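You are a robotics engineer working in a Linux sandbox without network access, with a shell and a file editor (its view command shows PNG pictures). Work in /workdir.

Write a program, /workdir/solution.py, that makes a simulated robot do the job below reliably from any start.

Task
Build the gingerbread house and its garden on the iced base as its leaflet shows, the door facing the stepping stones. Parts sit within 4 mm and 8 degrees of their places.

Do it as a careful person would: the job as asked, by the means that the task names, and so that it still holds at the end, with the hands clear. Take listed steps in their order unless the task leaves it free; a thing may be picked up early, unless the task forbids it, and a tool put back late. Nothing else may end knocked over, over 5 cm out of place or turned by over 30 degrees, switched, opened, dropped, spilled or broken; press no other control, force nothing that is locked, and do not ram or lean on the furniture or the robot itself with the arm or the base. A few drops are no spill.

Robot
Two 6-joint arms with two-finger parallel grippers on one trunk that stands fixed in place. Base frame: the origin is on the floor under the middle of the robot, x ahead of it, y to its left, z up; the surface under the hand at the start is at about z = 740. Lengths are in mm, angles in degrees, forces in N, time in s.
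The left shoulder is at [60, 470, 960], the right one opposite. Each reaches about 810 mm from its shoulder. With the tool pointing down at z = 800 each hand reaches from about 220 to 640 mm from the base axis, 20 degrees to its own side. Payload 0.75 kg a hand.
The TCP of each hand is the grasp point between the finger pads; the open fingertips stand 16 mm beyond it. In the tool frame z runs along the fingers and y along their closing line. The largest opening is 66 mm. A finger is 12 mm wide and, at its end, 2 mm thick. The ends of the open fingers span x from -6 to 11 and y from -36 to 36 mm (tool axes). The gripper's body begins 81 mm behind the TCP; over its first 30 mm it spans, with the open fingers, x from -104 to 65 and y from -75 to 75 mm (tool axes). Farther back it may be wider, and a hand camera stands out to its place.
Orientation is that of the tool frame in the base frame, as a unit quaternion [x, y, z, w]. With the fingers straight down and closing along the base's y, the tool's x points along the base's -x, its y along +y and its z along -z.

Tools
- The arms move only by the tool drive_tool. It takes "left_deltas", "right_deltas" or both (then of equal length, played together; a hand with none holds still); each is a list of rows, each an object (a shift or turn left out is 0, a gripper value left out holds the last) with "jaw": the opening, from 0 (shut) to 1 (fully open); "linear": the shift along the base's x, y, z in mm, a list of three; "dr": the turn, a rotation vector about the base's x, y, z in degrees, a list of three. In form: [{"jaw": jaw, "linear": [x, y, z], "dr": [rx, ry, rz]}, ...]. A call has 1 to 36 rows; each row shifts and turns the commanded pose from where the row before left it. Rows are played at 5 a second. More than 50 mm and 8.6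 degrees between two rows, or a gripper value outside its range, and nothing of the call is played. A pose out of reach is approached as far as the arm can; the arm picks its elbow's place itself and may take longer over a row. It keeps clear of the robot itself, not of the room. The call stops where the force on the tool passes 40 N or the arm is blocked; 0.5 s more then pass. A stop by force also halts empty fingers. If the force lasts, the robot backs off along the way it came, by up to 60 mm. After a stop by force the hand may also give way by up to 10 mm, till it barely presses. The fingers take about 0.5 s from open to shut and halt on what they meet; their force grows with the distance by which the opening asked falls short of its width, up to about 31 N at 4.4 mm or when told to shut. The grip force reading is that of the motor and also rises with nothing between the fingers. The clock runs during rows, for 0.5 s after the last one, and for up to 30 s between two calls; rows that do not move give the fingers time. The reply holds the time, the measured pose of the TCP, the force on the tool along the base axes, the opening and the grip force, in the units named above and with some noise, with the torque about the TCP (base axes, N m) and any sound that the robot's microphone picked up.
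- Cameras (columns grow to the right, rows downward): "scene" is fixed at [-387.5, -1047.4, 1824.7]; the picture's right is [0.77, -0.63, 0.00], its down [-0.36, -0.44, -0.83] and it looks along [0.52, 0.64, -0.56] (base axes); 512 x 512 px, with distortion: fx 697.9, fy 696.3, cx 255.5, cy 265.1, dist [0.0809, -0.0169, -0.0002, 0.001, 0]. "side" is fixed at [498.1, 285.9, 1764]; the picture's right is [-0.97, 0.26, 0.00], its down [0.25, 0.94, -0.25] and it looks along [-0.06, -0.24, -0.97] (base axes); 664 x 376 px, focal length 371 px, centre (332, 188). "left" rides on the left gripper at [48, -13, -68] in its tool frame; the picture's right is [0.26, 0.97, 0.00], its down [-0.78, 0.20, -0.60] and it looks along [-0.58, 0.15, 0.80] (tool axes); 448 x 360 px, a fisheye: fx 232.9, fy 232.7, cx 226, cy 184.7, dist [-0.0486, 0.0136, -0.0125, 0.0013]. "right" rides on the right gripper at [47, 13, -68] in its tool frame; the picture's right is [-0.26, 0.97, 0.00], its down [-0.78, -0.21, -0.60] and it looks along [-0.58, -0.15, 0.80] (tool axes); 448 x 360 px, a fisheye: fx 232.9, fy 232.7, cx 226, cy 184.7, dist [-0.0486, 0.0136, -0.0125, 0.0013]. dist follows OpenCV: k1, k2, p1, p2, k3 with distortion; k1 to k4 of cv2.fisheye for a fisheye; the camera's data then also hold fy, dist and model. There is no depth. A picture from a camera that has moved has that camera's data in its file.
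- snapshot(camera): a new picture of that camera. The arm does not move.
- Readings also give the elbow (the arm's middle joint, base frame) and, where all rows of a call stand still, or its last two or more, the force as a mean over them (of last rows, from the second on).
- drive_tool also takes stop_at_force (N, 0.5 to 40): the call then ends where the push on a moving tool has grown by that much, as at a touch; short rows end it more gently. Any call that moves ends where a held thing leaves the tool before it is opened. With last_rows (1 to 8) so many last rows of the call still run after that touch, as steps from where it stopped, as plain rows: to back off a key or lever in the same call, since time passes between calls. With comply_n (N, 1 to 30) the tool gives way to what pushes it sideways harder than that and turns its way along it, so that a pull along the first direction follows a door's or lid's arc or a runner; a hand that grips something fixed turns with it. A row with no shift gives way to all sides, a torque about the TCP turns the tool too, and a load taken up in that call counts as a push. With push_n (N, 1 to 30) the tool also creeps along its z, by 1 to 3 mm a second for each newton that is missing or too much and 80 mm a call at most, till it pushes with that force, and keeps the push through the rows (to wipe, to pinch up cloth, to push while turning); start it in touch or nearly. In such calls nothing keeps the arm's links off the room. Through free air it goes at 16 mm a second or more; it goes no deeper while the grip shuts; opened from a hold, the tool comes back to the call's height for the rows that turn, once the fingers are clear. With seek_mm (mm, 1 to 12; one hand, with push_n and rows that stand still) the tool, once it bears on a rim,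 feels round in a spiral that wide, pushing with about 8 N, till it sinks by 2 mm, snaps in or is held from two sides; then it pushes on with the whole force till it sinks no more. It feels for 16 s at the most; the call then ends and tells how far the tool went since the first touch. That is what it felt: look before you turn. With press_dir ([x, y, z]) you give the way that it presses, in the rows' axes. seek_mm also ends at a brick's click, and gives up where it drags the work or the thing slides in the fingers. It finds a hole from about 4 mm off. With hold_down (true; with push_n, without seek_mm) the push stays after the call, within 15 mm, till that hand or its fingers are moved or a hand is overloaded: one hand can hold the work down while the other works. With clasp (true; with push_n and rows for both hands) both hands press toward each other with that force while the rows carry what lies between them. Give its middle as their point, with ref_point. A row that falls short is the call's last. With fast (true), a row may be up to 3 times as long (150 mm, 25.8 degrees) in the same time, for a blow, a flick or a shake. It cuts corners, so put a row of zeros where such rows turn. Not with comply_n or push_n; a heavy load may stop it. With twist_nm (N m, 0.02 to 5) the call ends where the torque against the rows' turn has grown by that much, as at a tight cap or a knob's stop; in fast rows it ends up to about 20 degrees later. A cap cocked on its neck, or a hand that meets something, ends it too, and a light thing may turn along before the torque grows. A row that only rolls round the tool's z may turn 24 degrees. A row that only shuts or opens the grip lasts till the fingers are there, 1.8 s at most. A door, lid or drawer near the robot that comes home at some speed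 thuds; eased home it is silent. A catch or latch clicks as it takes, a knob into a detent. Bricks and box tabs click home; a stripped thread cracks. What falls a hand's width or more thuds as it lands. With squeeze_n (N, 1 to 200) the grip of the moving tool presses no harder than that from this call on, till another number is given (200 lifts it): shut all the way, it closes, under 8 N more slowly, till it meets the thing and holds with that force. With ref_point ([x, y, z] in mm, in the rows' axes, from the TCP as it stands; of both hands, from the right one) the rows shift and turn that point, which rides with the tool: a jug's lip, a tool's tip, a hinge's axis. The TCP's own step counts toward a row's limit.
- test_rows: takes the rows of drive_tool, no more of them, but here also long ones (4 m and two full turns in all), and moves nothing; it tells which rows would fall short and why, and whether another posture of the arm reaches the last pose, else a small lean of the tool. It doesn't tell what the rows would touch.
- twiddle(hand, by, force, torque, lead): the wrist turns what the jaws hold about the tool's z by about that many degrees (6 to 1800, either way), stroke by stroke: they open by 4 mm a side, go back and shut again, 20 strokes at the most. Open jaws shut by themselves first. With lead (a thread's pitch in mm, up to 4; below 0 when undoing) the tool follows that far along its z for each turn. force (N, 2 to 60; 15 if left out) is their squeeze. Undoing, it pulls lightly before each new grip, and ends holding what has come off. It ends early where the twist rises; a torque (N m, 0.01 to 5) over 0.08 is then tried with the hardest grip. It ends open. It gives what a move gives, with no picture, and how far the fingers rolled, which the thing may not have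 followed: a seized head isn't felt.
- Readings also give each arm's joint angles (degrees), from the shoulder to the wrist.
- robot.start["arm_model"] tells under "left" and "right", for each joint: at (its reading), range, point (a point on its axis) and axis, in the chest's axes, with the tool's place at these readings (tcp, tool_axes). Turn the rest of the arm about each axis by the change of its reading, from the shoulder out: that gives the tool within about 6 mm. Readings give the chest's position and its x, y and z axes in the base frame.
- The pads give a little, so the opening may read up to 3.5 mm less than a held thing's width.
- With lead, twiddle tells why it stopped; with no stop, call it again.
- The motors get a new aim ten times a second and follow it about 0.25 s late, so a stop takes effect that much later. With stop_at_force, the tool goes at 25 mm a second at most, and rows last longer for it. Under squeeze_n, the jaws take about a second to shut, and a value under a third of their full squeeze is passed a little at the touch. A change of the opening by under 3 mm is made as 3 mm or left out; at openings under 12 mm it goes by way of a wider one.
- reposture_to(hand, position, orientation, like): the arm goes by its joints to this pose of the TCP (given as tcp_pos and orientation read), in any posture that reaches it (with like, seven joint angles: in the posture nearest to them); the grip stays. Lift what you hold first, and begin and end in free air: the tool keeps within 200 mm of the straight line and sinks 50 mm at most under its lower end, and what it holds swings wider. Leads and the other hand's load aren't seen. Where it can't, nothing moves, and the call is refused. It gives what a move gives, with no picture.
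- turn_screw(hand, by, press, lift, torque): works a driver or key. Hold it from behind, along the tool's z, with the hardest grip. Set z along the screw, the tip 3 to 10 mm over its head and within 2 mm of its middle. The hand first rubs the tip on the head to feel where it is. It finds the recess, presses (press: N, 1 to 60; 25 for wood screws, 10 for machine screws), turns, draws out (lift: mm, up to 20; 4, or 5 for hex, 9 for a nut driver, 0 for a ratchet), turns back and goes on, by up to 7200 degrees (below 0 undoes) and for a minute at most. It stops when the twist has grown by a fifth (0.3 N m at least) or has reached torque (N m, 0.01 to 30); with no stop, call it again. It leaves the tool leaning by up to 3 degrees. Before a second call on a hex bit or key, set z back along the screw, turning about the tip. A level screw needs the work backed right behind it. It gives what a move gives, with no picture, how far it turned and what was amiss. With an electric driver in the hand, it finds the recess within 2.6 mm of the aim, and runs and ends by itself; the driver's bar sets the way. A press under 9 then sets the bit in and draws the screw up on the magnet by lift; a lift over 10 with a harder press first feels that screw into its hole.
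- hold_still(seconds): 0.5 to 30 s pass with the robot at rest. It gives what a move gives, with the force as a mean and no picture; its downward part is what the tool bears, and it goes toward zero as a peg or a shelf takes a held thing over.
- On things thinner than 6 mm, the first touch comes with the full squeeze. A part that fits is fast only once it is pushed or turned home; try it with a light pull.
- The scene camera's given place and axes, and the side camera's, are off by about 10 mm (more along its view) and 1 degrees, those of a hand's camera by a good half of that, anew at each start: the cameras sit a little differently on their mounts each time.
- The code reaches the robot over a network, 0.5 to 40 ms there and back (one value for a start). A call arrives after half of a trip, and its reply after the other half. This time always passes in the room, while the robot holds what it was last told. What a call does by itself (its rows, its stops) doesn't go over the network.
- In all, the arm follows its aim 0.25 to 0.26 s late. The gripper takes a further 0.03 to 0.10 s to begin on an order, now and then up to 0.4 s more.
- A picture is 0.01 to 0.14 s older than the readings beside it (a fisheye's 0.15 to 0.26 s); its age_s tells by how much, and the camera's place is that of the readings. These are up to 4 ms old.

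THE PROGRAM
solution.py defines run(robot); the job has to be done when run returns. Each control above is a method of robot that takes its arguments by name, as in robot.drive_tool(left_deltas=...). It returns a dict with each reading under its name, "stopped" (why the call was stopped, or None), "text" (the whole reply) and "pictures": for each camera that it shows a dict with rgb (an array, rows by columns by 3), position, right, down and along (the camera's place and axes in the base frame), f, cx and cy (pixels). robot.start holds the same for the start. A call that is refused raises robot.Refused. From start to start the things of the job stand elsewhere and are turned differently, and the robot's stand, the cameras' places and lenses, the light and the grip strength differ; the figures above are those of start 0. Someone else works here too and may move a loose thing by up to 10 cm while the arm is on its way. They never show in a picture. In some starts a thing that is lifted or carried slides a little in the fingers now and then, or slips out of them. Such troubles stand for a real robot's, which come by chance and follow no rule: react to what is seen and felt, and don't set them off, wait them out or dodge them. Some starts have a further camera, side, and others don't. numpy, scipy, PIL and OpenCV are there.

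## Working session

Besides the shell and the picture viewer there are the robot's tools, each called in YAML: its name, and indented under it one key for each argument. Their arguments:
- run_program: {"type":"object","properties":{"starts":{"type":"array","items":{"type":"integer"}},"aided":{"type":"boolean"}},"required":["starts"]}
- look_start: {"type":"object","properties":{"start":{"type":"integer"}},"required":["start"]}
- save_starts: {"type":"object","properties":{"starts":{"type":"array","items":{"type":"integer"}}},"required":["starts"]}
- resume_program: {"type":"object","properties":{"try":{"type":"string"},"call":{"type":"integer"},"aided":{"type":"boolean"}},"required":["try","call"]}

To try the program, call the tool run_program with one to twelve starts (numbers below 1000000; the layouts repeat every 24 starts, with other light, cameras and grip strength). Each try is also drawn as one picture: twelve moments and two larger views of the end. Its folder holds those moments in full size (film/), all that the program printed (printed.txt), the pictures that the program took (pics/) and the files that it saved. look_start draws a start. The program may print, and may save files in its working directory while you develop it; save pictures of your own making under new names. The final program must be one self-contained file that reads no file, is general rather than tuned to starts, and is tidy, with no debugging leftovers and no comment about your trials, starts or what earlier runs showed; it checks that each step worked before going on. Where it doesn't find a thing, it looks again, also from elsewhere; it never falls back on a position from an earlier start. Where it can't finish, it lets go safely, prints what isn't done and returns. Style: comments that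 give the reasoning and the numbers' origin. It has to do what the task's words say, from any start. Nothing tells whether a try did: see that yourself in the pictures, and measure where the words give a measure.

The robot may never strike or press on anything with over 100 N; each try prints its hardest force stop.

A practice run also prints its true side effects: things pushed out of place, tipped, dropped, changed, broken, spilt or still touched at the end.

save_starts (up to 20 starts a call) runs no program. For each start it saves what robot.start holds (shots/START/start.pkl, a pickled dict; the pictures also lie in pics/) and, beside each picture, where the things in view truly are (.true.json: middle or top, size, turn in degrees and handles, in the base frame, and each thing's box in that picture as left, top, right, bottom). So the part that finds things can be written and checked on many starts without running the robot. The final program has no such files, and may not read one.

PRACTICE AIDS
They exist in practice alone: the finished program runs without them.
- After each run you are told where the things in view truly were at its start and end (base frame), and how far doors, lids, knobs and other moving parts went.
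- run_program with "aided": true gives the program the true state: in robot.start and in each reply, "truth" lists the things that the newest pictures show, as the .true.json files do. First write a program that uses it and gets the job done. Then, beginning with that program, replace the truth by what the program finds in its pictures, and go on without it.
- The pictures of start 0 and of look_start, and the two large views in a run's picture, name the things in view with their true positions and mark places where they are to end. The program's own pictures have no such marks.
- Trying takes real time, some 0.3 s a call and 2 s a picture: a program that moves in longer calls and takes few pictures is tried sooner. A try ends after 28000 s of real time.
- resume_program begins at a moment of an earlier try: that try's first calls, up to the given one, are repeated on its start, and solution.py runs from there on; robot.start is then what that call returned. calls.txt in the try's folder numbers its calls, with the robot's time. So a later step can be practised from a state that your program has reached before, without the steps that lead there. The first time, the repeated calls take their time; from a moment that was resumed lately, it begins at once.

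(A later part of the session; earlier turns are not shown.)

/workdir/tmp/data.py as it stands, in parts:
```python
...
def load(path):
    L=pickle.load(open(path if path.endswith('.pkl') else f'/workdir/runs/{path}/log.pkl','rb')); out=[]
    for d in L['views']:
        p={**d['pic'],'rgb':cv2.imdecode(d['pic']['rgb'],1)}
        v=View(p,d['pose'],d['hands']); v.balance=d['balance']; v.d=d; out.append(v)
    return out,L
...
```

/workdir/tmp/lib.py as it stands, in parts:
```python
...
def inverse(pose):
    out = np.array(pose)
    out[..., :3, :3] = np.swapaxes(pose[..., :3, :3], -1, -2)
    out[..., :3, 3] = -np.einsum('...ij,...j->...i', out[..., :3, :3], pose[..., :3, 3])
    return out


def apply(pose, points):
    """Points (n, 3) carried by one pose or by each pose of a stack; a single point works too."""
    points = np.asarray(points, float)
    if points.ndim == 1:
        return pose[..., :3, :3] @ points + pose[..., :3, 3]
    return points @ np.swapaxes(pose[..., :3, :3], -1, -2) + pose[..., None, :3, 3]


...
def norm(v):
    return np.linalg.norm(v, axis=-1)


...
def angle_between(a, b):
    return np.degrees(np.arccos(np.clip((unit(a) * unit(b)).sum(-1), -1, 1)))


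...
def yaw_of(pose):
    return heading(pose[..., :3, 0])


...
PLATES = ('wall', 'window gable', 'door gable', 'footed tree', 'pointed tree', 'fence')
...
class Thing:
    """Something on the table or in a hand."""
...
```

```bash
cd /workdir; cut -c1-140 runs/024_start14/note.txt | head -48; echo; grep -h closed runs/024_start*/note.txt | cut -c16-80 | awk '{print $2,$4}' | tr '\n' ';'
```

```text
[ 128  119  23] confirm roof [ 693. -271.  756.] 0.88 0.94
[ 140  126  24] confirm roof [256. -94. 757.] 0.85 0.97
[ 150  133  25] confirm candy stick [ 498. -228.  763.] 0.81 0.89
[ 158  139  26] confirm lollipop [ 553. -180.  746.] 0.83 0.91
[ 169  146  27] confirm lollipop [ 377. -250.  748.] 0.73 0.83
[ 175  150  28] confirm cap [ 461. -301.  768.] 0.87 0.96
[ 184  156  29] confirm stem [393. -85. 763.] 0.68 0.64
[ 184  156  29] prepare missing [] ['base [543.  40. 749.]', 'leaflet [826.  84. 875.]', 'rack [495. 326. 747.]', 'block [ 471. -231.  749.]
[ 190  160  30] inspect roof [257. -94. 757.]m0.98 n237 [ 0.  -0.  -0.1 -0.2  0.4  0.1]
[ 194  164  31]   pregrasp m0.78 n199 [-0.4 -0.1 -0.1  0.2 -0.3 -0. ]
[ 199  173  31]   closed 16.6/19 force 15.0 [-0.1 -0.6 -0.1  0.1  0.  -0.1]
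[ 203  176  32]   gauge v1 try0 m0.60 n122 [-0.6 -0.3  4.2  0.3 -3.8  0.3] 
[ 203  176  32] pick True roof [256. -93. 776.] right tilt 0 gap 16.6 slack 39
[ 211  182  33]   gauge v1 try0 m0.66 n124 [ 0.3 -0.2 -0.3 -0.3 -0.6 -0.1] 
[ 218  191  33] put_down [ 280. -210.  740.]
[ 223  197  34] inspect stem [394. -84. 764.]m0.53 n74 [ 0.1  0.4  0.3 -1.2  3.6 -0.1]
[ 226  201  35]   pregrasp m0.47 n73 [-0.3 -0.7 -0.3 -0.4 -2.  -0.2]
[ 232  208  35]   closed 15.5/17 force 14.2 [-1.5 -1.1  0.3  0.2 -0.1  0.2]
[ 235  211  36]   gauge v1 try0 m0.36 n57 [ 0.1 -0.5  1.   2.9 -2.6 -1.2] 
[ 235  211  36] pick True stem [394. -85. 786.] right tilt 14 gap 15.5 slack 32
[ 240  215  37]   gauge v1 try0 m0.42 n53 [-1.  -0.4  1.4  2.8 -5.9 -0.5] 
[ 248  224  37] put_down [ 340. -150.  740.]
[ 274  251  38] drag base [320.  38. 749.] [-220.    0.   -0.]
[ 307  292  44] find_holder base [326.  34. 749.] -96
[ 313  298  45] inspect TROUBLE the stem is no longer where it was [('inspect', 2155)]
[ 346  339  55] follow base [326.  34. 749.]m0.96 n1045 [ 0.4 -0.1 -0.8  0.  -0.  -0.1]
[ 346  339  55] follow rack [495. 326. 747.]m0.85 n571 [ 1.8  1.4 -0.5  0.   0.  -0.4]
[ 347  339  55] follow block [ 471. -231.  749.]m0.71 n1182 [ 1.7  1.1 -0.2 -0.   0.  -0.1]
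[ 353  346  56] confirm stem [ 192. -351.  760.] 0.39 None
[ 359  352  57] confirm stem [ 313. -168.  748.] 0.72 0.56
[ 359  352  57] take_stock missing []
[ 362  354  58] inspect stem [ 311. -168.  745.]m0.57 n81 [-1.2 -0.5 -0.4 -0.3  0.8  0.1]
[ 365  358  59]   pregrasp m0.43 n76 [ 2.1  0.8 -0.2  0.1 -0.1  0.3]
[ 370  366  59]   closed 15.2/17 force 14.3 [-1.   0.1 -1.2  0.1 -0.2  0.2]
[ 373  369  60]   gauge v1 try1 m0.47 n66 [-1.9 -0.7  6.   0.7 -4.6  0.1] 
[ 373  369  60] pick True stem [ 316. -167.  762.] right tilt 1 gap 15.2 slack 39
[ 382  375  61]   gauge v1 try0 m0.39 n78 [ 0.1 -0.2  1.3  0.6 -2.2  0.1] 
[ 389  384  61] put_down [ 384. -150.  751.]
[ 393  388  62] inspect stem [ 357. -149.  747.]m0.46 n95 [-5.8  1.5 -0.7 -0.2  0.2 -1. ]
[ 396  392  63]   pregrasp m0.55 n75 [ 1.3  0.7 -0.   0.  -0.1 -0.1]
[ 402  401  63]   closed 14.8/17 force 15.2 [ 0.3 -0.2 -1.  -0.   0.1 -0.4]
[ 405  404  64]   gauge v1 try0 m0.31 n55 [-3.4  0.6  1.3 -2.5 -9.5 -2.5] 
[ 405  404  64] pick True stem [ 357. -148.  771.] right tilt 44 gap 14.8 slack 33
[ 413  411  65]   gauge v1 try0 m0.64 n47 [-0.4 -0.1  2.2  0.2  2.6 -0.5] 
[ 423  418  67]   gauge v2 try0 m0.42 n116 [ 3.1  2.1 -3.  -0.1 -3.2  4.3] 
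[ 423  418  67] lower stem right tilt 52 slack 30
[ 426  421  67]     aim [-0. -0. 21.] err [ 0.8  1.2 -1.2  0.3 -0.3  0.1]
[ 428  423  67]     aim [-0. -0. 12.] err [-1.9 -0.6  0.6 -0.1  0.2  0. ]

19.5/23 15.7;4.7/6 32.6;3.9/6 27.7;4.4/6 32.6;4.4/6 31.0;5.2/6 33.6;4.7/6 33.3;4.7/6 33.1;16.6/19 15.0;15.5/17 14.2;15.2/17 14.3;14.8/17 15.2;19.9/23 16.0;5.3/7 21.3;5.3/7 21.4;5.0/7 21.7;5.3/7 21.2;16.8/19 16.5;16.5/19 17.5;16.8/19 15.4;7.8/9 16.8;4.7/6 27.6;4.2/6 30.5;4.4/6 31.1;3.9/6 29.7;5.2/6 31.9;4.9/6 33.2;5.2/6 31.5;4.9/6 32.6;16.0/17 13.5;20.1/23 16.0;19.8/23 16.5;5.3/7 27.9;4.9/7 28.5;4.9/7 27.1;4.9/7 27.9;16.7/19 15.8;16.3/19 15.0;16.7/19 15.4;7.6/9 22.4;
```

```bash
cd /workdir; grep -n -A40 "inspect stem" runs/024_start3/note.txt | cut -c1-140 | head -60
```

```text
15:[ 306  288  47] inspect stem [ 653. -256.  762.]m0.53 n67 [ -0.5  -0.1  -0.8  -2.5 -10.2  -1.5]
16-[ 310  293  48] pick False stem [ 653. -256.  762.] right tilt 33 gap 42.9 slack 21
17:[ 313  298  49] inspect stem [ 653. -256.  762.]m0.64 n66 [-0.3 -0.4 -0.   2.3 -0.1  2.5]
18-[ 317  303  50]   pregrasp m0.22 n79 [2.9 1.6 0.6 0.3 0.7 0.4]
19-[ 322  310  50]   closed 16.0/17 force 13.5 [-0.3  0.8  0.2 -0.3  0.1 -0.3]
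20-[ 326  313  51]   gauge v1 try0 m0.38 n57 [-3.7 -1.1  1.6 -3.  -8.3  1.8] 
21-[ 326  313  51] pick True stem [ 651. -256.  781.] right tilt 34 gap 13.4 slack 20
22-[ 332  319  52]   gauge v1 try2 m0.41 n64 [-6.3  0.5  5.6 -3.4 20.7  3.7] 
23-[ 344  328  54]   gauge v2 try0 m0.29 n136 [-2.4 -1.7  3.1 -0.1  3.2  5.6] 
24-[ 344  328  54] lower stem right tilt 46 slack 23
25-[ 345  330  54]     aim [-0.  0. 21.] err [-1.2  0.9 -0.3 -0.2 -0.2  0.5]
26-[ 347  332  54]     aim [-0.  0. 12.] err [ 3.9 -0.1  2.4 -0.1 -0.5 -0.2]
27-[ 351  335  54]     aim [-0.  0.  5.] err [-0.1  1.2  0.3 -0.1  0.   0.1]
28-[ 354  337  56]   gauge v2 try0 m0.27 n105 [-2.  -2.2  2.5  2.6  4.5  4.8] AT [ 0.9  1.4  6.2  0.1 -0.4  0.2]
29-[ 357  339  56]     aim [ 0.  0. -2.] err [ 1.5  1.8  4.7  0.2 -0.4  0. ]
30-[ 361  341  58]   gauge v2 try0 m0.27 n107 [-2.9 -2.4  4.   5.3  0.3  4. ] AT [ 1.4  1.9  2.6  0.2 -0.4  0. ]
31-[ 363  344  58] lower stem right tilt 46 slack 22
32-[ 365  345  58]     aim [-0.   0.3 21. ] err [-0.8 -0.8 -3.6 -0.2  0.   0.4]
33-[ 367  347  58]     aim [-0.   0.3 12. ] err [-0.3 -0.4 -0.5  0.1  0.2  0. ]
34-[ 369  349  58]     aim [-0.   0.3  5. ] err [ 0.4  1.2  1.4 -0.  -0.  -0. ]
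35-[ 372  350  60]   gauge v2 try0 m0.30 n104 [ 1.  -1.   0.5  0.2 -2.6  3.6] AT [ 1.1  1.7  6.6 -0.  -0.3  0.1]
36-[ 375  353  60]     aim [-0.   0.3 -2. ] err [ 0.6  1.8  2.7  0.4 -0.1 -0.1]
37-[ 380  354  62]   gauge v2 try0 m0.31 n96 [-1.6 -0.5  1.5 -5.5  4.8  6.9] AT [ 0.7  2.2  0.7  0.4 -0.1 -0.1]
38-[ 398  375  67] verify TROUBLE the stem is not at its place [('verify', 2221)]
39-[ 434  416  76] follow base [352.  44. 748.]m0.96 n713 [ 0.4 -0.8 -0.2  0.  -0.  -0. ]
40-[ 434  416  76] follow rack [424. 320. 747.]m0.69 n578 [ 0.5  0.2 -0.6  0.   0.  -0.1]
41-[ 435  416  76] follow block [ 449. -223.  749.]m0.79 n638 [ 0.5 -0.3 -0.6 -0.   0.   0. ]
42-[ 455  431  77] confirm stem [233. 125. 780.] 0.35 None
43-[ 458  434  78] confirm stem [ 426. -326.  779.] 0.33 None
44-[ 463  439  79] confirm stem [408. 270. 767.] 0.4 None
45-[ 463  439  79] take_stock missing ['door gable', 'stem']
46-[ 464  439  79] step TROUBLE no stem can be found [('step', 2253), ('build_in', 2242)]
47-[ 499  481  89] follow base [352.  44. 748.]m0.98 n618 [ 0.5 -0.8 -0.2  0.   0.  -0.1]
48-[ 499  481  89] follow rack [424. 320. 747.]m0.72 n845 [ 0.7  0.5 -1.2  0.   0.   0.1]
49-[ 499  481  89] follow block [ 449. -223.  749.]m0.79 n807 [ 0.5  0.  -0.7 -0.   0.  -0.1]
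50-[ 514  493  90] confirm stem [ 334. -539.  762.] 0.39 None
51-[ 516  496  91] confirm stem [ 336. -548.  761.] 0.37 None
52-[ 521  500  92] confirm stem [ 329. -534.  748.] 0.32 None
53-[ 526  505  93] confirm stem [307.  81. 780.] 0.44 None
54-[ 528  505  93] take_stock missing ['door gable', 'stem']
55-[ 528  505  93] step TROUBLE no stem can be found [('step', 2253), ('build_in', 2242)]
56-[ 560  548 102] follow base [352.  44. 748.]m0.98 n775 [ 0.5 -1.  -0.2  0.   0.  -0.1]
57-[ 561  548 102] follow rack [424. 320. 747.]m0.64 n455 [ 1.   0.5 -0.9 -0.  -0.   0.1]
```

```bash
cd /workdir/tmp; python3 sv.py 024_start3 z4 49 50 51 53 54 62 && cp a.png b.png; python3 sv.py 024_start14 z4 35 36 37 60 66 67
```

```text
(no output)
```

View /workdir/tmp/b.png

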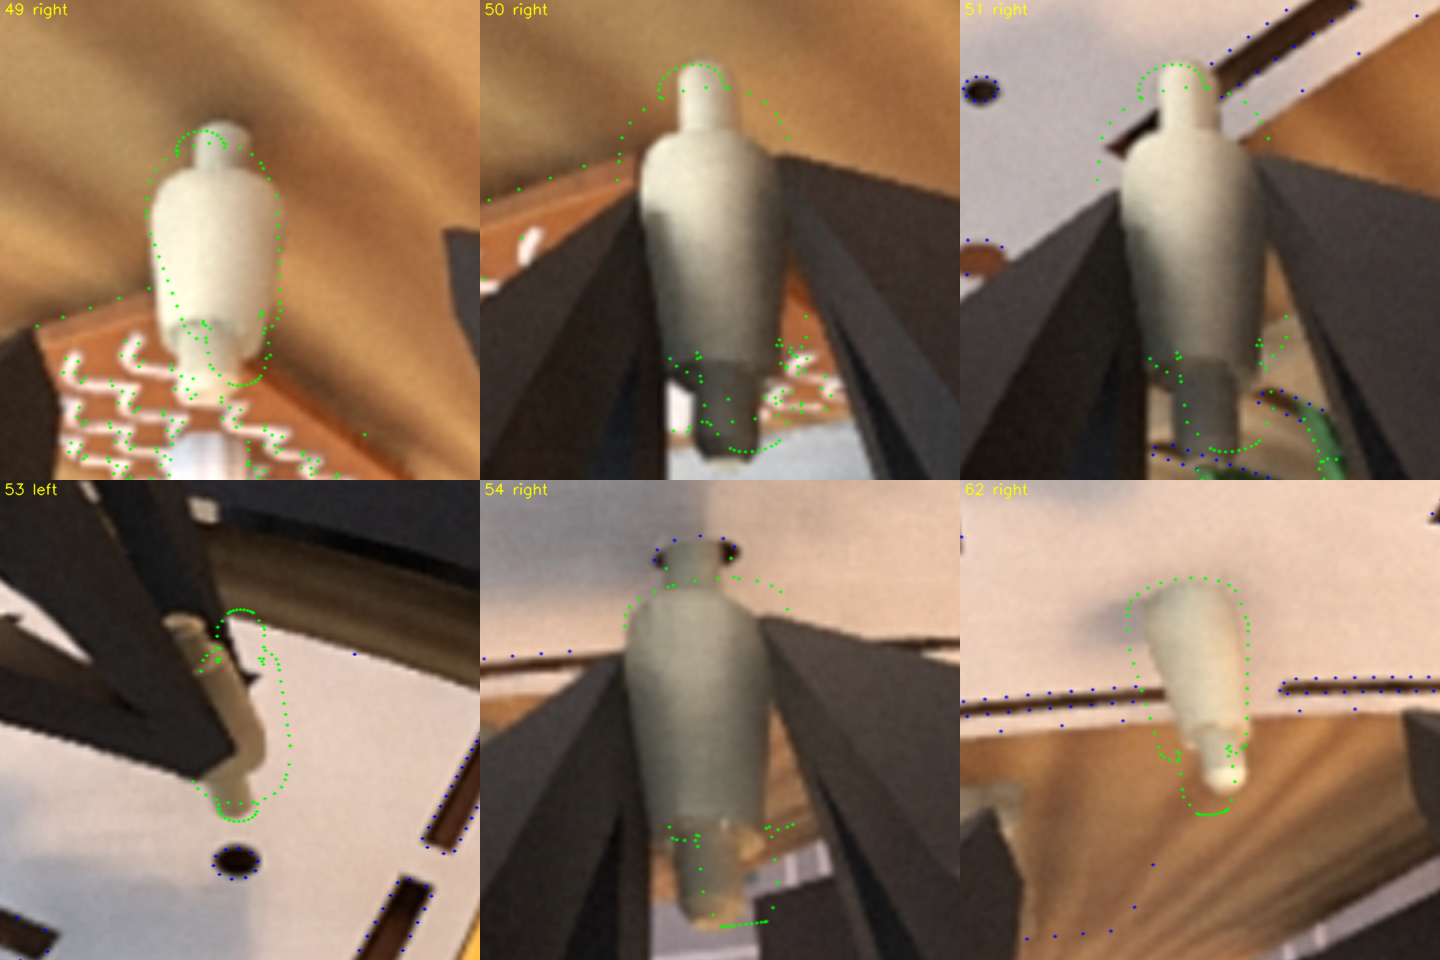

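View /workdir/tmp/a.png

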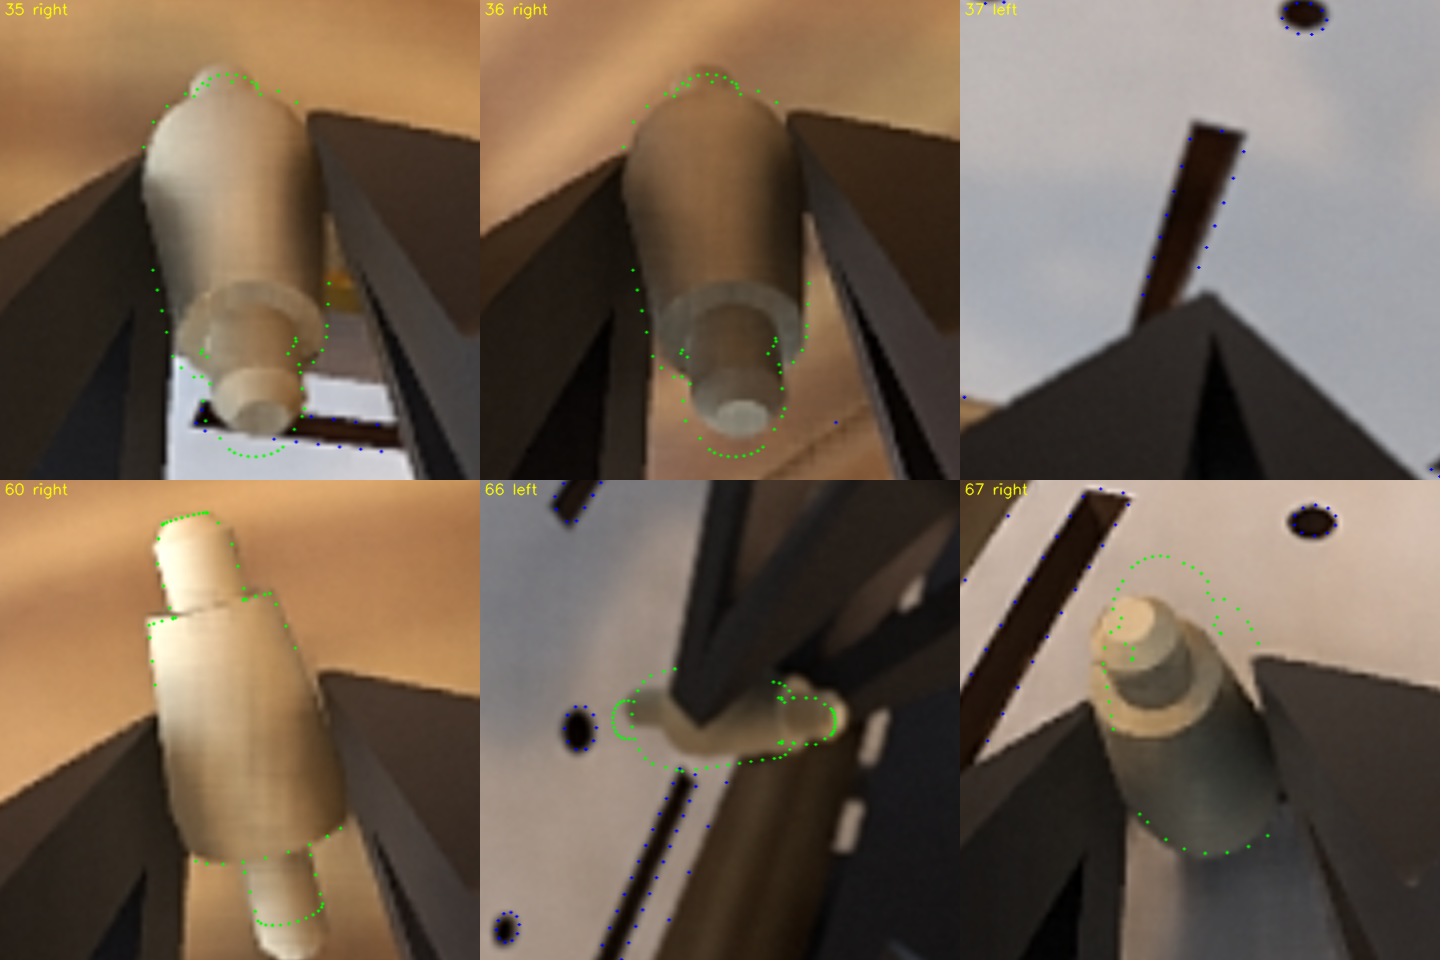

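```bash
cd /workdir; for k in 13 20 17 5; do echo "== $k"; grep -E "lower|SEATED|TROUBLE|hand_over" runs/024_start$k/note.txt | cut -c7-110 | awk '/lower/{n++; last=$0; next} {print n, $0; n=0}' | head -14; done; grep -n -m1 -A42 "lower fence" runs/024_start13/note.txt | cut -c12-140
```

```text
== 13
1  440  64] verify SEATED footed tree [259. -77. 782.]m0.68 n139 [ 0.6  0.1  0.8  0.6 -0.2 -1.4]
1  521  80] verify SEATED footed tree [263.  -3. 782.]m0.66 n140 [-0.2 -0.6  0.8 -0.3  0.5 -0.2]
1  588  94] verify SEATED pointed tree [259. -77. 795.]m0.59 n137 [ 0.3 -0.8  0.2  0.3 -0.1  0.6]
1  656 110] verify SEATED pointed tree [262.  -2. 795.]m0.64 n146 [-1.9 -0.5  0.3  0.  -0.   1.6]
2  741 128] verify SEATED fence [450.  52. 768.]m0.62 n106 [-0.8  0.8 -0.1  0.1  0.2  0.2]
12  946 176] step TROUBLE the fence does not go in [('step', 2253), ('build_in', 2232), ('seat', 2051)]
5 1110 216] verify SEATED fence [326.  58. 768.]m0.51 n102 [ 1.   0.1  0.1 -0.8  0.2  0.7]
12 1316 262] step TROUBLE the fence does not go in [('step', 2253), ('build_in', 2232), ('seat', 2051)]
0 1370 272] hand_over TROUBLE no place to look from [('hand_over', 1950), ('look', 1144), ('post', 1184)]
== 20
1  301  50] verify SEATED footed tree [448.  49. 782.]m0.61 n152 [ 0.7  0.4  0.5  0.4 -0.1 -1.5]
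1  381  64] verify SEATED footed tree [441. -25. 782.]m0.67 n149 [-0.5  0.7  0.7  1.   0.  -1.1]
1  449  78] verify SEATED pointed tree [448.  49. 795.]m0.68 n141 [-0.8 -0.9  0.4  0.7  0.1 -0.5]
2  530  94] verify SEATED pointed tree [441. -26. 795.]m0.69 n139 [-1.1 -1.3  0.6  1.2  0.3 -0.5]
1  607 110] verify SEATED fence [251. -70. 768.]m0.77 n118 [ 0.  -0.4  0.  -0.4 -0.3 -0.5]
2  681 126] verify SEATED fence [375. -82. 768.]m0.82 n108 [ 0.5  0.2  0.  -0.  -0.3 -0.5]
0  735 131] hand_over [500. -52. 889.]
4  808 150] verify SEATED fence [436. -88. 768.]m0.74 n82 [-0.4 -0.8  0.1 -1.2 -0.1  1. ]
== 17
2  499  73] verify SEATED wall [371. 110. 780.]m0.85 n195 [-0.5  0.4  0.3 -0.9 -0.1 -0. ]
1  567  87] verify SEATED wall [364.  26. 780.]m0.84 n195 [-0.6  0.  -0.1 -0.5 -0.1 -0. ]
1  639 103] verify SEATED window gable [407.  64. 804.]m0.69 n258 [ 0.6 -0.1  0.4 -0.3  0.2  0.2]
1  706 119] verify SEATED door gable [328.  71. 804.]m0.68 n200 [0.  1.  0.5 0.3 0.3 0.4]
1  756 129] verify SEATED roof [365.  31. 834.]m0.78 n262 [-0.2 -2.4 -0.2 -0.7  0.2 -0.2]
1  827 142] verify TROUBLE the roof is not at its place [('verify', 2221)]
0  877 153] step TROUBLE no roof can be found [('step', 2253), ('build_in', 2242)]
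1  975 174] verify SEATED roof [370. 104. 834.]m0.92 n250 [ 1.1  2.9 -0.4  0.5 -0.1  0.1]
1 1035 184] verify SEATED candy stick [367.  67. 856.]m0.67 n225 [ 1.1 -1.6 -2.5  0.1 -0.1 -0.5]
== 5
1  449  65] verify SEATED wall [359. 141. 779.]m0.77 n204 [-0.4  0.3  0.  -0.7 -0.2  0.2]
2  532  81] verify SEATED wall [356.  57. 779.]m0.86 n187 [ 0.5 -0.7 -0.2 -0.3 -0.1 -0.1]
1  598  97] verify SEATED window gable [397.  97. 803.]m0.56 n251 [ 0.3  0.1  0.2 -0.4  0.3  0.2]
1  668 113] verify SEATED door gable [318. 101. 803.]m0.68 n232 [ 0.1  1.5  0.   0.2 -0.  -0.9]
1  722 123] verify SEATED roof [356.  63. 834.]m0.87 n438 [ 1.9 -1.1  0.3 -0.4 -0.1 -0. ]
1  816 137] verify SEATED roof [359. 135. 834.]m0.86 n264 [-0.7  3.1 -0.   0.6 -0.  -0.1]
0  857 143] step TROUBLE the candy stick does not sit right in the hand [('step', 2253), ('build_in', 2232
0  900 152] step TROUBLE no free spot for the candy stick [('step', 2253), ('build_in', 2236), ('plan_put_
0  935 160] step TROUBLE no free spot for the candy stick [('step', 2253), ('build_in', 2236), ('plan_put_
0  978 169] step TROUBLE no free spot for the candy stick [('step', 2253), ('build_in', 2236), ('plan_put_
0 1013 177] step TROUBLE no free spot for the candy stick [('step', 2253), ('build_in', 2236), ('plan_put_
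0 1049 185] step TROUBLE no free spot for the candy stick [('step', 2253), ('build_in', 2236), ('plan_put_
0 1090 194] step TROUBLE no free spot for the candy stick [('step', 2253), ('build_in', 2236), ('plan_put_
0 1127 202] step TROUBLE no free spot for the candy stick [('step', 2253), ('build_in', 2236), ('plan_put_
707 118] lower fence left tilt 10 slack 20
709 118]     aim [-2.2  0.  25. ] err [ 0.8  0.1 -3.5 -0.2 -0.3 -0. ]
711 118]     aim [-2.2  0.  16. ] err [-0.7  0.2  0.7 -0.1  0.1  0.1]
713 118]     aim [-2.2  0.   9. ] err [-0.7  0.8  2.   0.3  0.2 -0.1]
715 120] sight_base m0.92 n255 [ 0.1 -0.  -0.3] | m0.70 n60 [-0.  -0.4 -0.2] | m0.99 n196 [-0.2  0.2 -0.1]
715 120]   gauge v2 try2 m0.59 n81 [ 0.2  0.2 -1.2 -3.3 -0.5 -0.6] AT [-2.3  2.2 12.4  3.6  8.8 -0.4]
717 120] lower fence left tilt 19 slack 25
718 120]     aim [-1.9 -0.2 25. ] err [ 1.  -1.  -1.2 -0.2 -0.1  0.1]
720 120]     aim [-1.9 -0.2 16. ] err [ 0.3  0.4  0.8  0.1 -0.1 -0.1]
723 120]     aim [-1.9 -0.2  9. ] err [ 0.1 -0.6  1.  -0.1  0.1 -0.1]
724 122]   gauge v2 try0 m0.59 n78 [ 0.1 -0.1 -0.3  1.2 -0.3  0.2] AT [-1.8 -1.2 10.4 -1.3  9.1 -0. ]
726 122]     aim [ 2.6 -0.2  9. ] err [-2.1  0.1 -1.   0.2  0.2  0.3]
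728 122]     aim [ 2.3 -0.2  5. ] err [-1.3 -0.8  1.4  0.  -0.   0.2]
730 124]   gauge v2 try0 m0.64 n55 [ 0.  -0.   0.6 -0.6  0.4 -0.2] AT [ 0.6 -0.9  5.9  0.6  0.4  0.3]
732 124]     aim [ 0.3 -0.2 -2. ] err [-0.8  0.3  1.7 -0.2  0.2  0.2]
734 126]   gauge v2 try0 m0.60 n48 [ 0.3  0.3 -0.5  0.  -0.1  0.2] AT [-0.5  0.3  0.1 -0.2  0.1 -0. ]
741 128] verify SEATED fence [450.  52. 768.]m0.62 n106 [-0.8  0.8 -0.1  0.1  0.2  0.2]
745 129] inspect fence [273. 239. 763.]m0.61 n51 [ 2.  -0.3  0.   1.  -0.   0.2]
750 130]   pregrasp m0.54 n46 [-1.2  1.1  0.  -4.2  0.1  0.4]
757 130]   closed 4.7/6 force 33.3 [-0.7  0.2  0.4  0.  -0.   0.1]
760 131]   gauge v1 try0 m0.74 n35 [ 0.9  0.  -3.   1.7  1.8 -0.9] 
760 131] pick True fence [277. 240. 790.] left tilt 3 gap 4.7 slack 35
766 132]   gauge v1 try0 m0.82 n33 [-1.1  1.   0.7 -2.  -1.9  0.6] 
772 134]   gauge v2 try0 m0.63 n81 [ 0.2  0.1  2.   5.   1.5 -0.6] 
772 134] lower fence left tilt 0 slack 31
775 134]     aim [-2.2  0.  25. ] err [ 1.3 -1.  -5.4 -0.4 -0.4  0.1]
776 134]     aim [-2.2  0.  16. ] err [ 0.4 -0.4 -0.1 -0.1 -0.   0.1]
778 134]     aim [-2.2  0.   9. ] err [ 1.  -1.3 -0.  -0.3 -0.2 -0.3]
780 136]   gauge v2 try0 m0.51 n76 [-0.2 -0.1 -0.4 -0.6  1.2 -0.3] AT [-1.4 -1.2  9.6  0.4 10.1  0.2]
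781 136]     aim [ 2.3 -0.   9. ] err [-2.7 -0.5  1.8  0.1  0.4 -0.1]
784 136]     aim [ 2. -0.  5.] err [-0.5  1.3  3.8  0.   0.4 -0.1]
785 138]   gauge v2 try0 m0.41 n72 [ 1.1 -0.2  1.3  3.5  3.1 -0.3] AT [-0.9 -0.7  7.6 -3.5  3.5  0.3]
787 138] lower fence left tilt 4 slack 32
789 138]     aim [-1.9 -0.2 25. ] err [-0.4  0.4 -2.5 -0.2 -0.1  0.1]
791 138]     aim [-1.9 -0.2 16. ] err [ 0.6 -0.3 -0.6 -0.3 -0.2 -0. ]
793 138]     aim [-1.9 -0.2  9. ] err [ 0.9 -0.4 -1.  -0.1  0.1 -0.2]
795 140]   gauge v2 try0 m0.36 n78 [-1.9  0.3 -0.1  0.9 -2.5 -1.1] AT [-1.6 -0.5  8.2 -0.1  9.3 -0.1]
797 140]     aim [ 2.6 -0.2  9. ] err [-0.8 -1.  -0.7 -0.1  0.   0.1]
799 140]     aim [ 2.3 -0.2  5. ] err [-1.1  1.6  3.8  0.1  0.4 -0. ]
801 142]   gauge v2 try0 m0.39 n86 [-1.1 -0.4 -0.   3.8 -1.6 -0.3] AT [ 1.2  1.3  8.9  0.1  0.5 -0.1]
803 142] lower fence left tilt 9 slack 32
805 142]     aim [-2.2  0.5 25. ] err [ 0.2 -0.4 -2.1 -0.1  0.  -0.2]
807 142]     aim [-2.2  0.5 16. ] err [ 1.2 -1.1 -0.5 -0.2 -0.2  0.1]
```

```bash
cd /workdir/tmp; python3 sv.py 024_start13 z4 132 134 136 133 135 137; grep -n -A75 "\[ .* 807 142\]" ../runs/024_start13/note.txt | grep gauge | cut -c12-140 | head -14
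```

```text
813 144]   gauge v2 try0 m0.47 n81 [-1.6 -0.1 -0.1  2.6 -2.5 -1.4] AT [ 0.9 -0.9  8.9 -2.7  6.6  1.1]
819 146]   gauge v2 try0 m0.53 n75 [ 1.  -1.   0.6  5.4  2.1 -0.4] AT [-0.6 -0.7  7.6 -5.1  2.6  0.3]
830 148]   gauge v2 try0 m0.45 n83 [-0.7  0.9 -1.5 -2.  -3.1 -1.7] AT [ 0.3 -1.   9.   1.4  5.6  0.7]
836 150]   gauge v2 try0 m0.51 n75 [ 0.1 -0.4 -0.3  1.8  0.   0.1] AT [ 2.3 -0.8  8.1 -1.7  0.6 -0.4]
847 152]   gauge v2 try0 m0.45 n83 [-0.5 -0.3 -1.1  3.1 -1.8 -1.8] AT [ 0.1 -1.5 11.1 -3.2  7.3  1.5]
856 154]   gauge v2 try1 m0.38 n85 [-0.3 -2.  -1.   1.6 -5.9 -1.3] AT [-3.7  1.3 11.6  0.3  9.3  0.4]
866 156]   gauge v2 try0 m0.40 n86 [-0.1 -0.  -0.1  3.5 -2.4 -1.3] AT [-3.2 -0.2 11.4  0.1  9.3  0.2]
871 158]   gauge v2 try0 m0.46 n73 [ 0.3 -0.2  0.6  2.5 -0.6  0.3] AT [ 1.5 -0.6  7.7 -2.2 -0.  -0.3]
883 160]   gauge v2 try0 m0.32 n87 [-0.1 -1.2 -1.4  5.4 -2.2 -0.4] AT [-2.4  2.2 10.5  0.3  9.3  0.5]
888 162]   gauge v2 try1 m0.41 n59 [ 0.4  0.1  1.3 -0.4  2.4 -0.1] AT [0.1 2.3 6.3 0.9 2.3 1.2]
892 164]   gauge v2 try0 m0.55 n59 [-0.1  0.4 -1.9 -0.3  0.9 -0.3] AT [-1.9  4.5  7.   1.2  1.3  0.5]
902 166]   gauge v2 try0 m0.39 n88 [-1.  -0.6 -0.7  3.  -3.2 -1.3] AT [-4.1  0.5 11.   0.2  9.4  0.2]
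908 168]   gauge v2 try0 m0.41 n75 [-0.7 -0.6 -0.6  1.7 -3.2 -0.2] AT [ 2.3 -0.7  8.3 -1.8 -2.7 -1.1]
919 170]   gauge v2 try0 m0.38 n87 [-0.  -1.2 -0.2  3.9 -0.7 -1.8] AT [-2.1  0.7 11.8  0.2  9.4  0.4]
```

View /workdir/tmp/a.png

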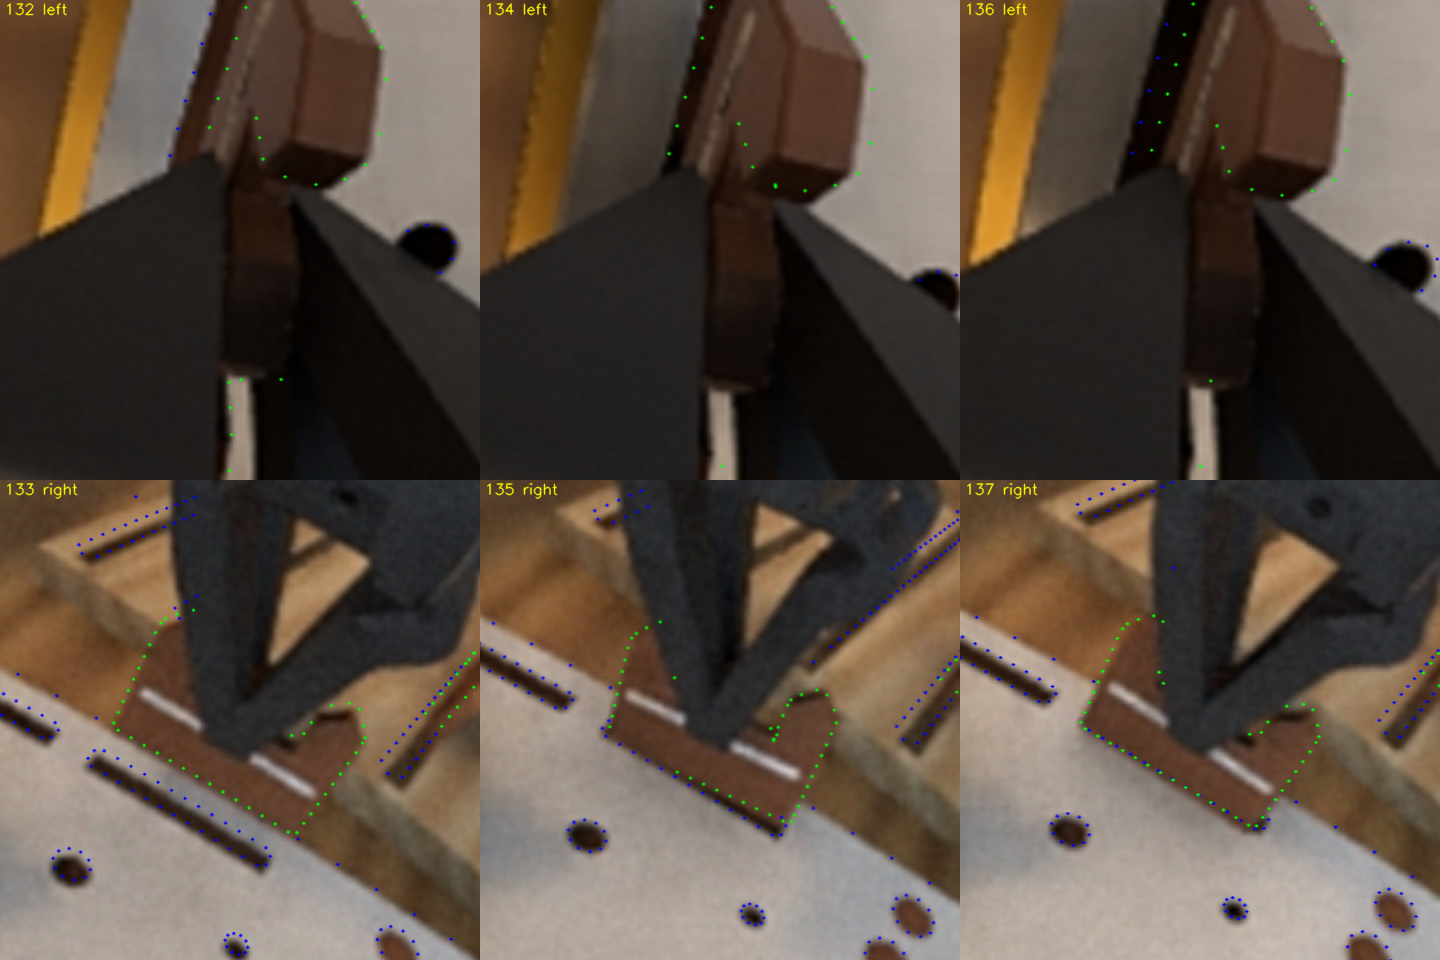

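```bash
cd /workdir/tmp; cat data.py | head -40; cat > h1.py <<'E'
from data import *
import sys,collections
NAMES={'fence':'chocolate fence','wall':'side wall','footed tree':'footed tree half','pointed tree':'pointed tree half','roof':'roof panel'}
c=collections.Counter()
for run in sys.argv[1:]:
    V,L=load(run); last=None
    for i,v in enumerate(V):
        for kind,pose,_,held in v.d['things']:
            if held and kind in PLATES and v.d['truth']:
                tool=v.pose@inverse(v.d['mount'])
                if norm(tool[:3,3]-pose[:3,3])>110: continue
                tr=[t for t in v.d['truth'] if t['name']==NAMES.get(kind,kind) and norm(t['centre']-Thing(kind,pose).centre)<15]
                if not tr: continue
                h=inverse(tool)@pose; c[tr[0]['tilt']]+=1
                if run.endswith('13') and 128<i<165: print(i,kind,'true tilt',tr[0]['tilt'],'yaw',tr[0]['yaw'],'| believed tilt %.1f yaw %.1f'%(angle_between(pose[:3,2],Z),yaw_of(pose)),'normal in tool',np.degrees(h[[0,2],1]).round(1),'y %.1f'%apply(inverse(h),[3,0,8])[1],(tr[0]['centre']-Thing(kind,pose).centre).round(1))
print(sorted(c.items()))
E
python3 h1.py 024_start13 024_start20
```

```text
from vt1 import *
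def load(path):
    L=pickle.load(open(path if path.endswith('.pkl') else f'/workdir/runs/{path}/log.pkl','rb')); out=[]
    for d in L['views']:
        p={**d['pic'],'rgb':cv2.imdecode(d['pic']['rgb'],1)}
        v=View(p,d['pose'],d['hands']); v.balance=d['balance']; v.d=d; out.append(v)
    return out,L
def label(im,t):
    im=np.ascontiguousarray(im); cv2.putText(im,str(t),(4,14),0,.5,(0,255,255),1,cv2.LINE_AA); return im
def bgr(v): return np.uint8(v.rgb[...,::-1])
NAMES={'iced base':'base','side wall':'wall','footed tree half':'footed tree','pointed tree half':'pointed tree','door gable':'door gable','window gable':'window gable','chocolate fence':'fence','lollipop':'lollipop','roof panel':'roof'}
def true_things(tr,G=np.eye(4)):
    out=[]
    for t in tr:
        k=NAMES[t['name']]; th=Thing(k,np.eye(4)); th.raw=t
        th.pose=G@flat(*t['centre'][:2],t['yaw'],t['centre'][2])@shift(*-th.middle); out.append(th)
    return out
def start_truth(k):
    import glob
    best={}
    for f in glob.glob(f'/workdir/shots/{k%24}/pics/*.true.json'):
        T=json.load(open(f))['things']
        if len(T)>len(best): best=T
    return best
def scene(run,k):
    V,L=load(f'{run}_start{k}'); tr=start_truth(k); mine=[t for t in V[-1].d['things'] if t[0]=='base'][0][1]
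    G=mine@inverse(true_things(tr)[0].pose); return V,true_things(tr,G),G
def recal(V):
    "early views get the final calibration"
    for v in V:
        last=[w for w in V if w.d['arm']==v.d['arm']][-1].d
        v.pose=Chain(v.d['arm']).forward(v.d['reading']+last['zero'])@last['mount']; v.balance=last['balance']
def mosaic(views,level=TABLE,cell=1.6,others=(),f=lambda v:v.rgb[...,::-1]):
    xs,ys=span(150,860,cell),span(-600,560,cell)
    ground=np.stack(np.broadcast_arrays(xs[::-1,None],ys[::-1],level),-1); tot=1e-9; acc=0
    for v in views:
        c=ground[::4,::4]; w=((v.eye[2]-level)*250/norm(c-v.eye)**2)**4*v.shows(c.reshape(-1,3),others).reshape(c.shape[:2])
        w,px=(cv2.warpAffine(np.float32(a),np.eye(2,3)*4,ground.shape[1::-1],borderMode=cv2.BORDER_REPLICATE) for a in (w,v.project(c)))
        w=w**2; tot=tot+w[...,None]; acc=acc+w[...,None]*sample(np.ascontiguousarray(f(v)),px)
    return np.uint8(acc/tot)
130 fence true tilt 3 yaw -101.0 | believed tilt 3.4 yaw -102.2 normal in tool [ 0. -0.] y 0.0 [-5.5 -2.1  2. ]
131 fence true tilt 2 yaw 177.0 | believed tilt 0.3 yaw 177.1 normal in tool [0.9 1.7] y 0.1 [-5.8 -2.2 -1.9]
132 fence true tilt 0 yaw 178.0 | believed tilt 0.2 yaw 177.3 normal in tool [ 0.3 -0.3] y -0.9 [-3.6 -0.6 -1. ]
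134 fence true tilt 8 yaw 177.0 | believed tilt 8.9 yaw 177.5 normal in tool [1.  4.7] y -1.2 [-4.4 -0.7  0.7]
136 fence true tilt 5 yaw 177.0 | believed tilt 0.4 yaw 177.6 normal in tool [1.4 4.1] y -1.0 [-3.6 -0.3  0.6]
138 fence true tilt 7 yaw 176.0 | believed tilt 9.3 yaw 177.5 normal in tool [2.  7.5] y -1.0 [-5.4 -0.7  1.6]
140 fence true tilt 9 yaw 176.0 | believed tilt 0.5 yaw 177.5 normal in tool [2.  7.5] y -1.0 [-5.5 -0.8  1.6]
142 fence true tilt 8 yaw 176.0 | believed tilt 9.2 yaw 177.7 normal in tool [2.  7.5] y -1.0 [-5.7 -0.9  1.6]
144 fence true tilt 11 yaw 175.0 | believed tilt 0.4 yaw 177.5 normal in tool [ 3.1 10.2] y -0.7 [-3.3 -1.8  1.2]
146 fence true tilt 15 yaw 174.0 | believed tilt 9.1 yaw 177.5 normal in tool [ 3.9 15.4] y -0.0 [-5.  -2.3  3.1]
148 fence true tilt 14 yaw 173.0 | believed tilt 0.4 yaw 177.5 normal in tool [ 4.7 13.7] y -0.5 [-4.1 -2.   1.6]
150 fence true tilt 16 yaw 174.0 | believed tilt 9.3 yaw 177.7 normal in tool [ 4.6 15.4] y -0.0 [-4.1 -2.2  1.5]
152 fence true tilt 20 yaw 173.0 | believed tilt 9.3 yaw 178.0 normal in tool [ 5.8 18.5] y 0.6 [-3.5 -2.9  0.2]
154 fence true tilt 19 yaw 172.0 | believed tilt 9.3 yaw 177.8 normal in tool [ 5.8 18.5] y 0.6 [-4.1 -3.4  0.4]
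156 fence true tilt 18 yaw 172.0 | believed tilt 0.4 yaw 177.7 normal in tool [ 5.8 18.5] y 0.6 [-4.  -2.8  0.2]
158 fence true tilt 22 yaw 173.0 | believed tilt 9.3 yaw 178.2 normal in tool [ 5.4 20.8] y 0.5 [-4.2 -3.1  1.3]
160 fence true tilt 21 yaw 173.0 | believed tilt 0.2 yaw 177.8 normal in tool [ 5.4 20.8] y 0.5 [-3.3 -2.7  1.1]
162 fence true tilt 21 yaw 172.0 | believed tilt 1.0 yaw 177.4 normal in tool [ 6.3 20.2] y -0.1 [-4.1 -2.4  2.5]
164 fence true tilt 21 yaw 172.0 | believed tilt 9.4 yaw 177.8 normal in tool [ 6.9 19.8] y 0.2 [-4.8 -2.6  0.8]
[(0, 14), (1, 32), (2, 21), (3, 9), (4, 3), (5, 4), (6, 2), (7, 2), (8, 4), (9, 20), (10, 4), (11, 1), (12, 2), (13, 1), (14, 1), (15, 4), (16, 6), (18, 1), (19, 3), (20, 3), (21, 6), (22, 8), (23, 5), (24, 7), (25, 1), (27, 3), (28, 1)]
```

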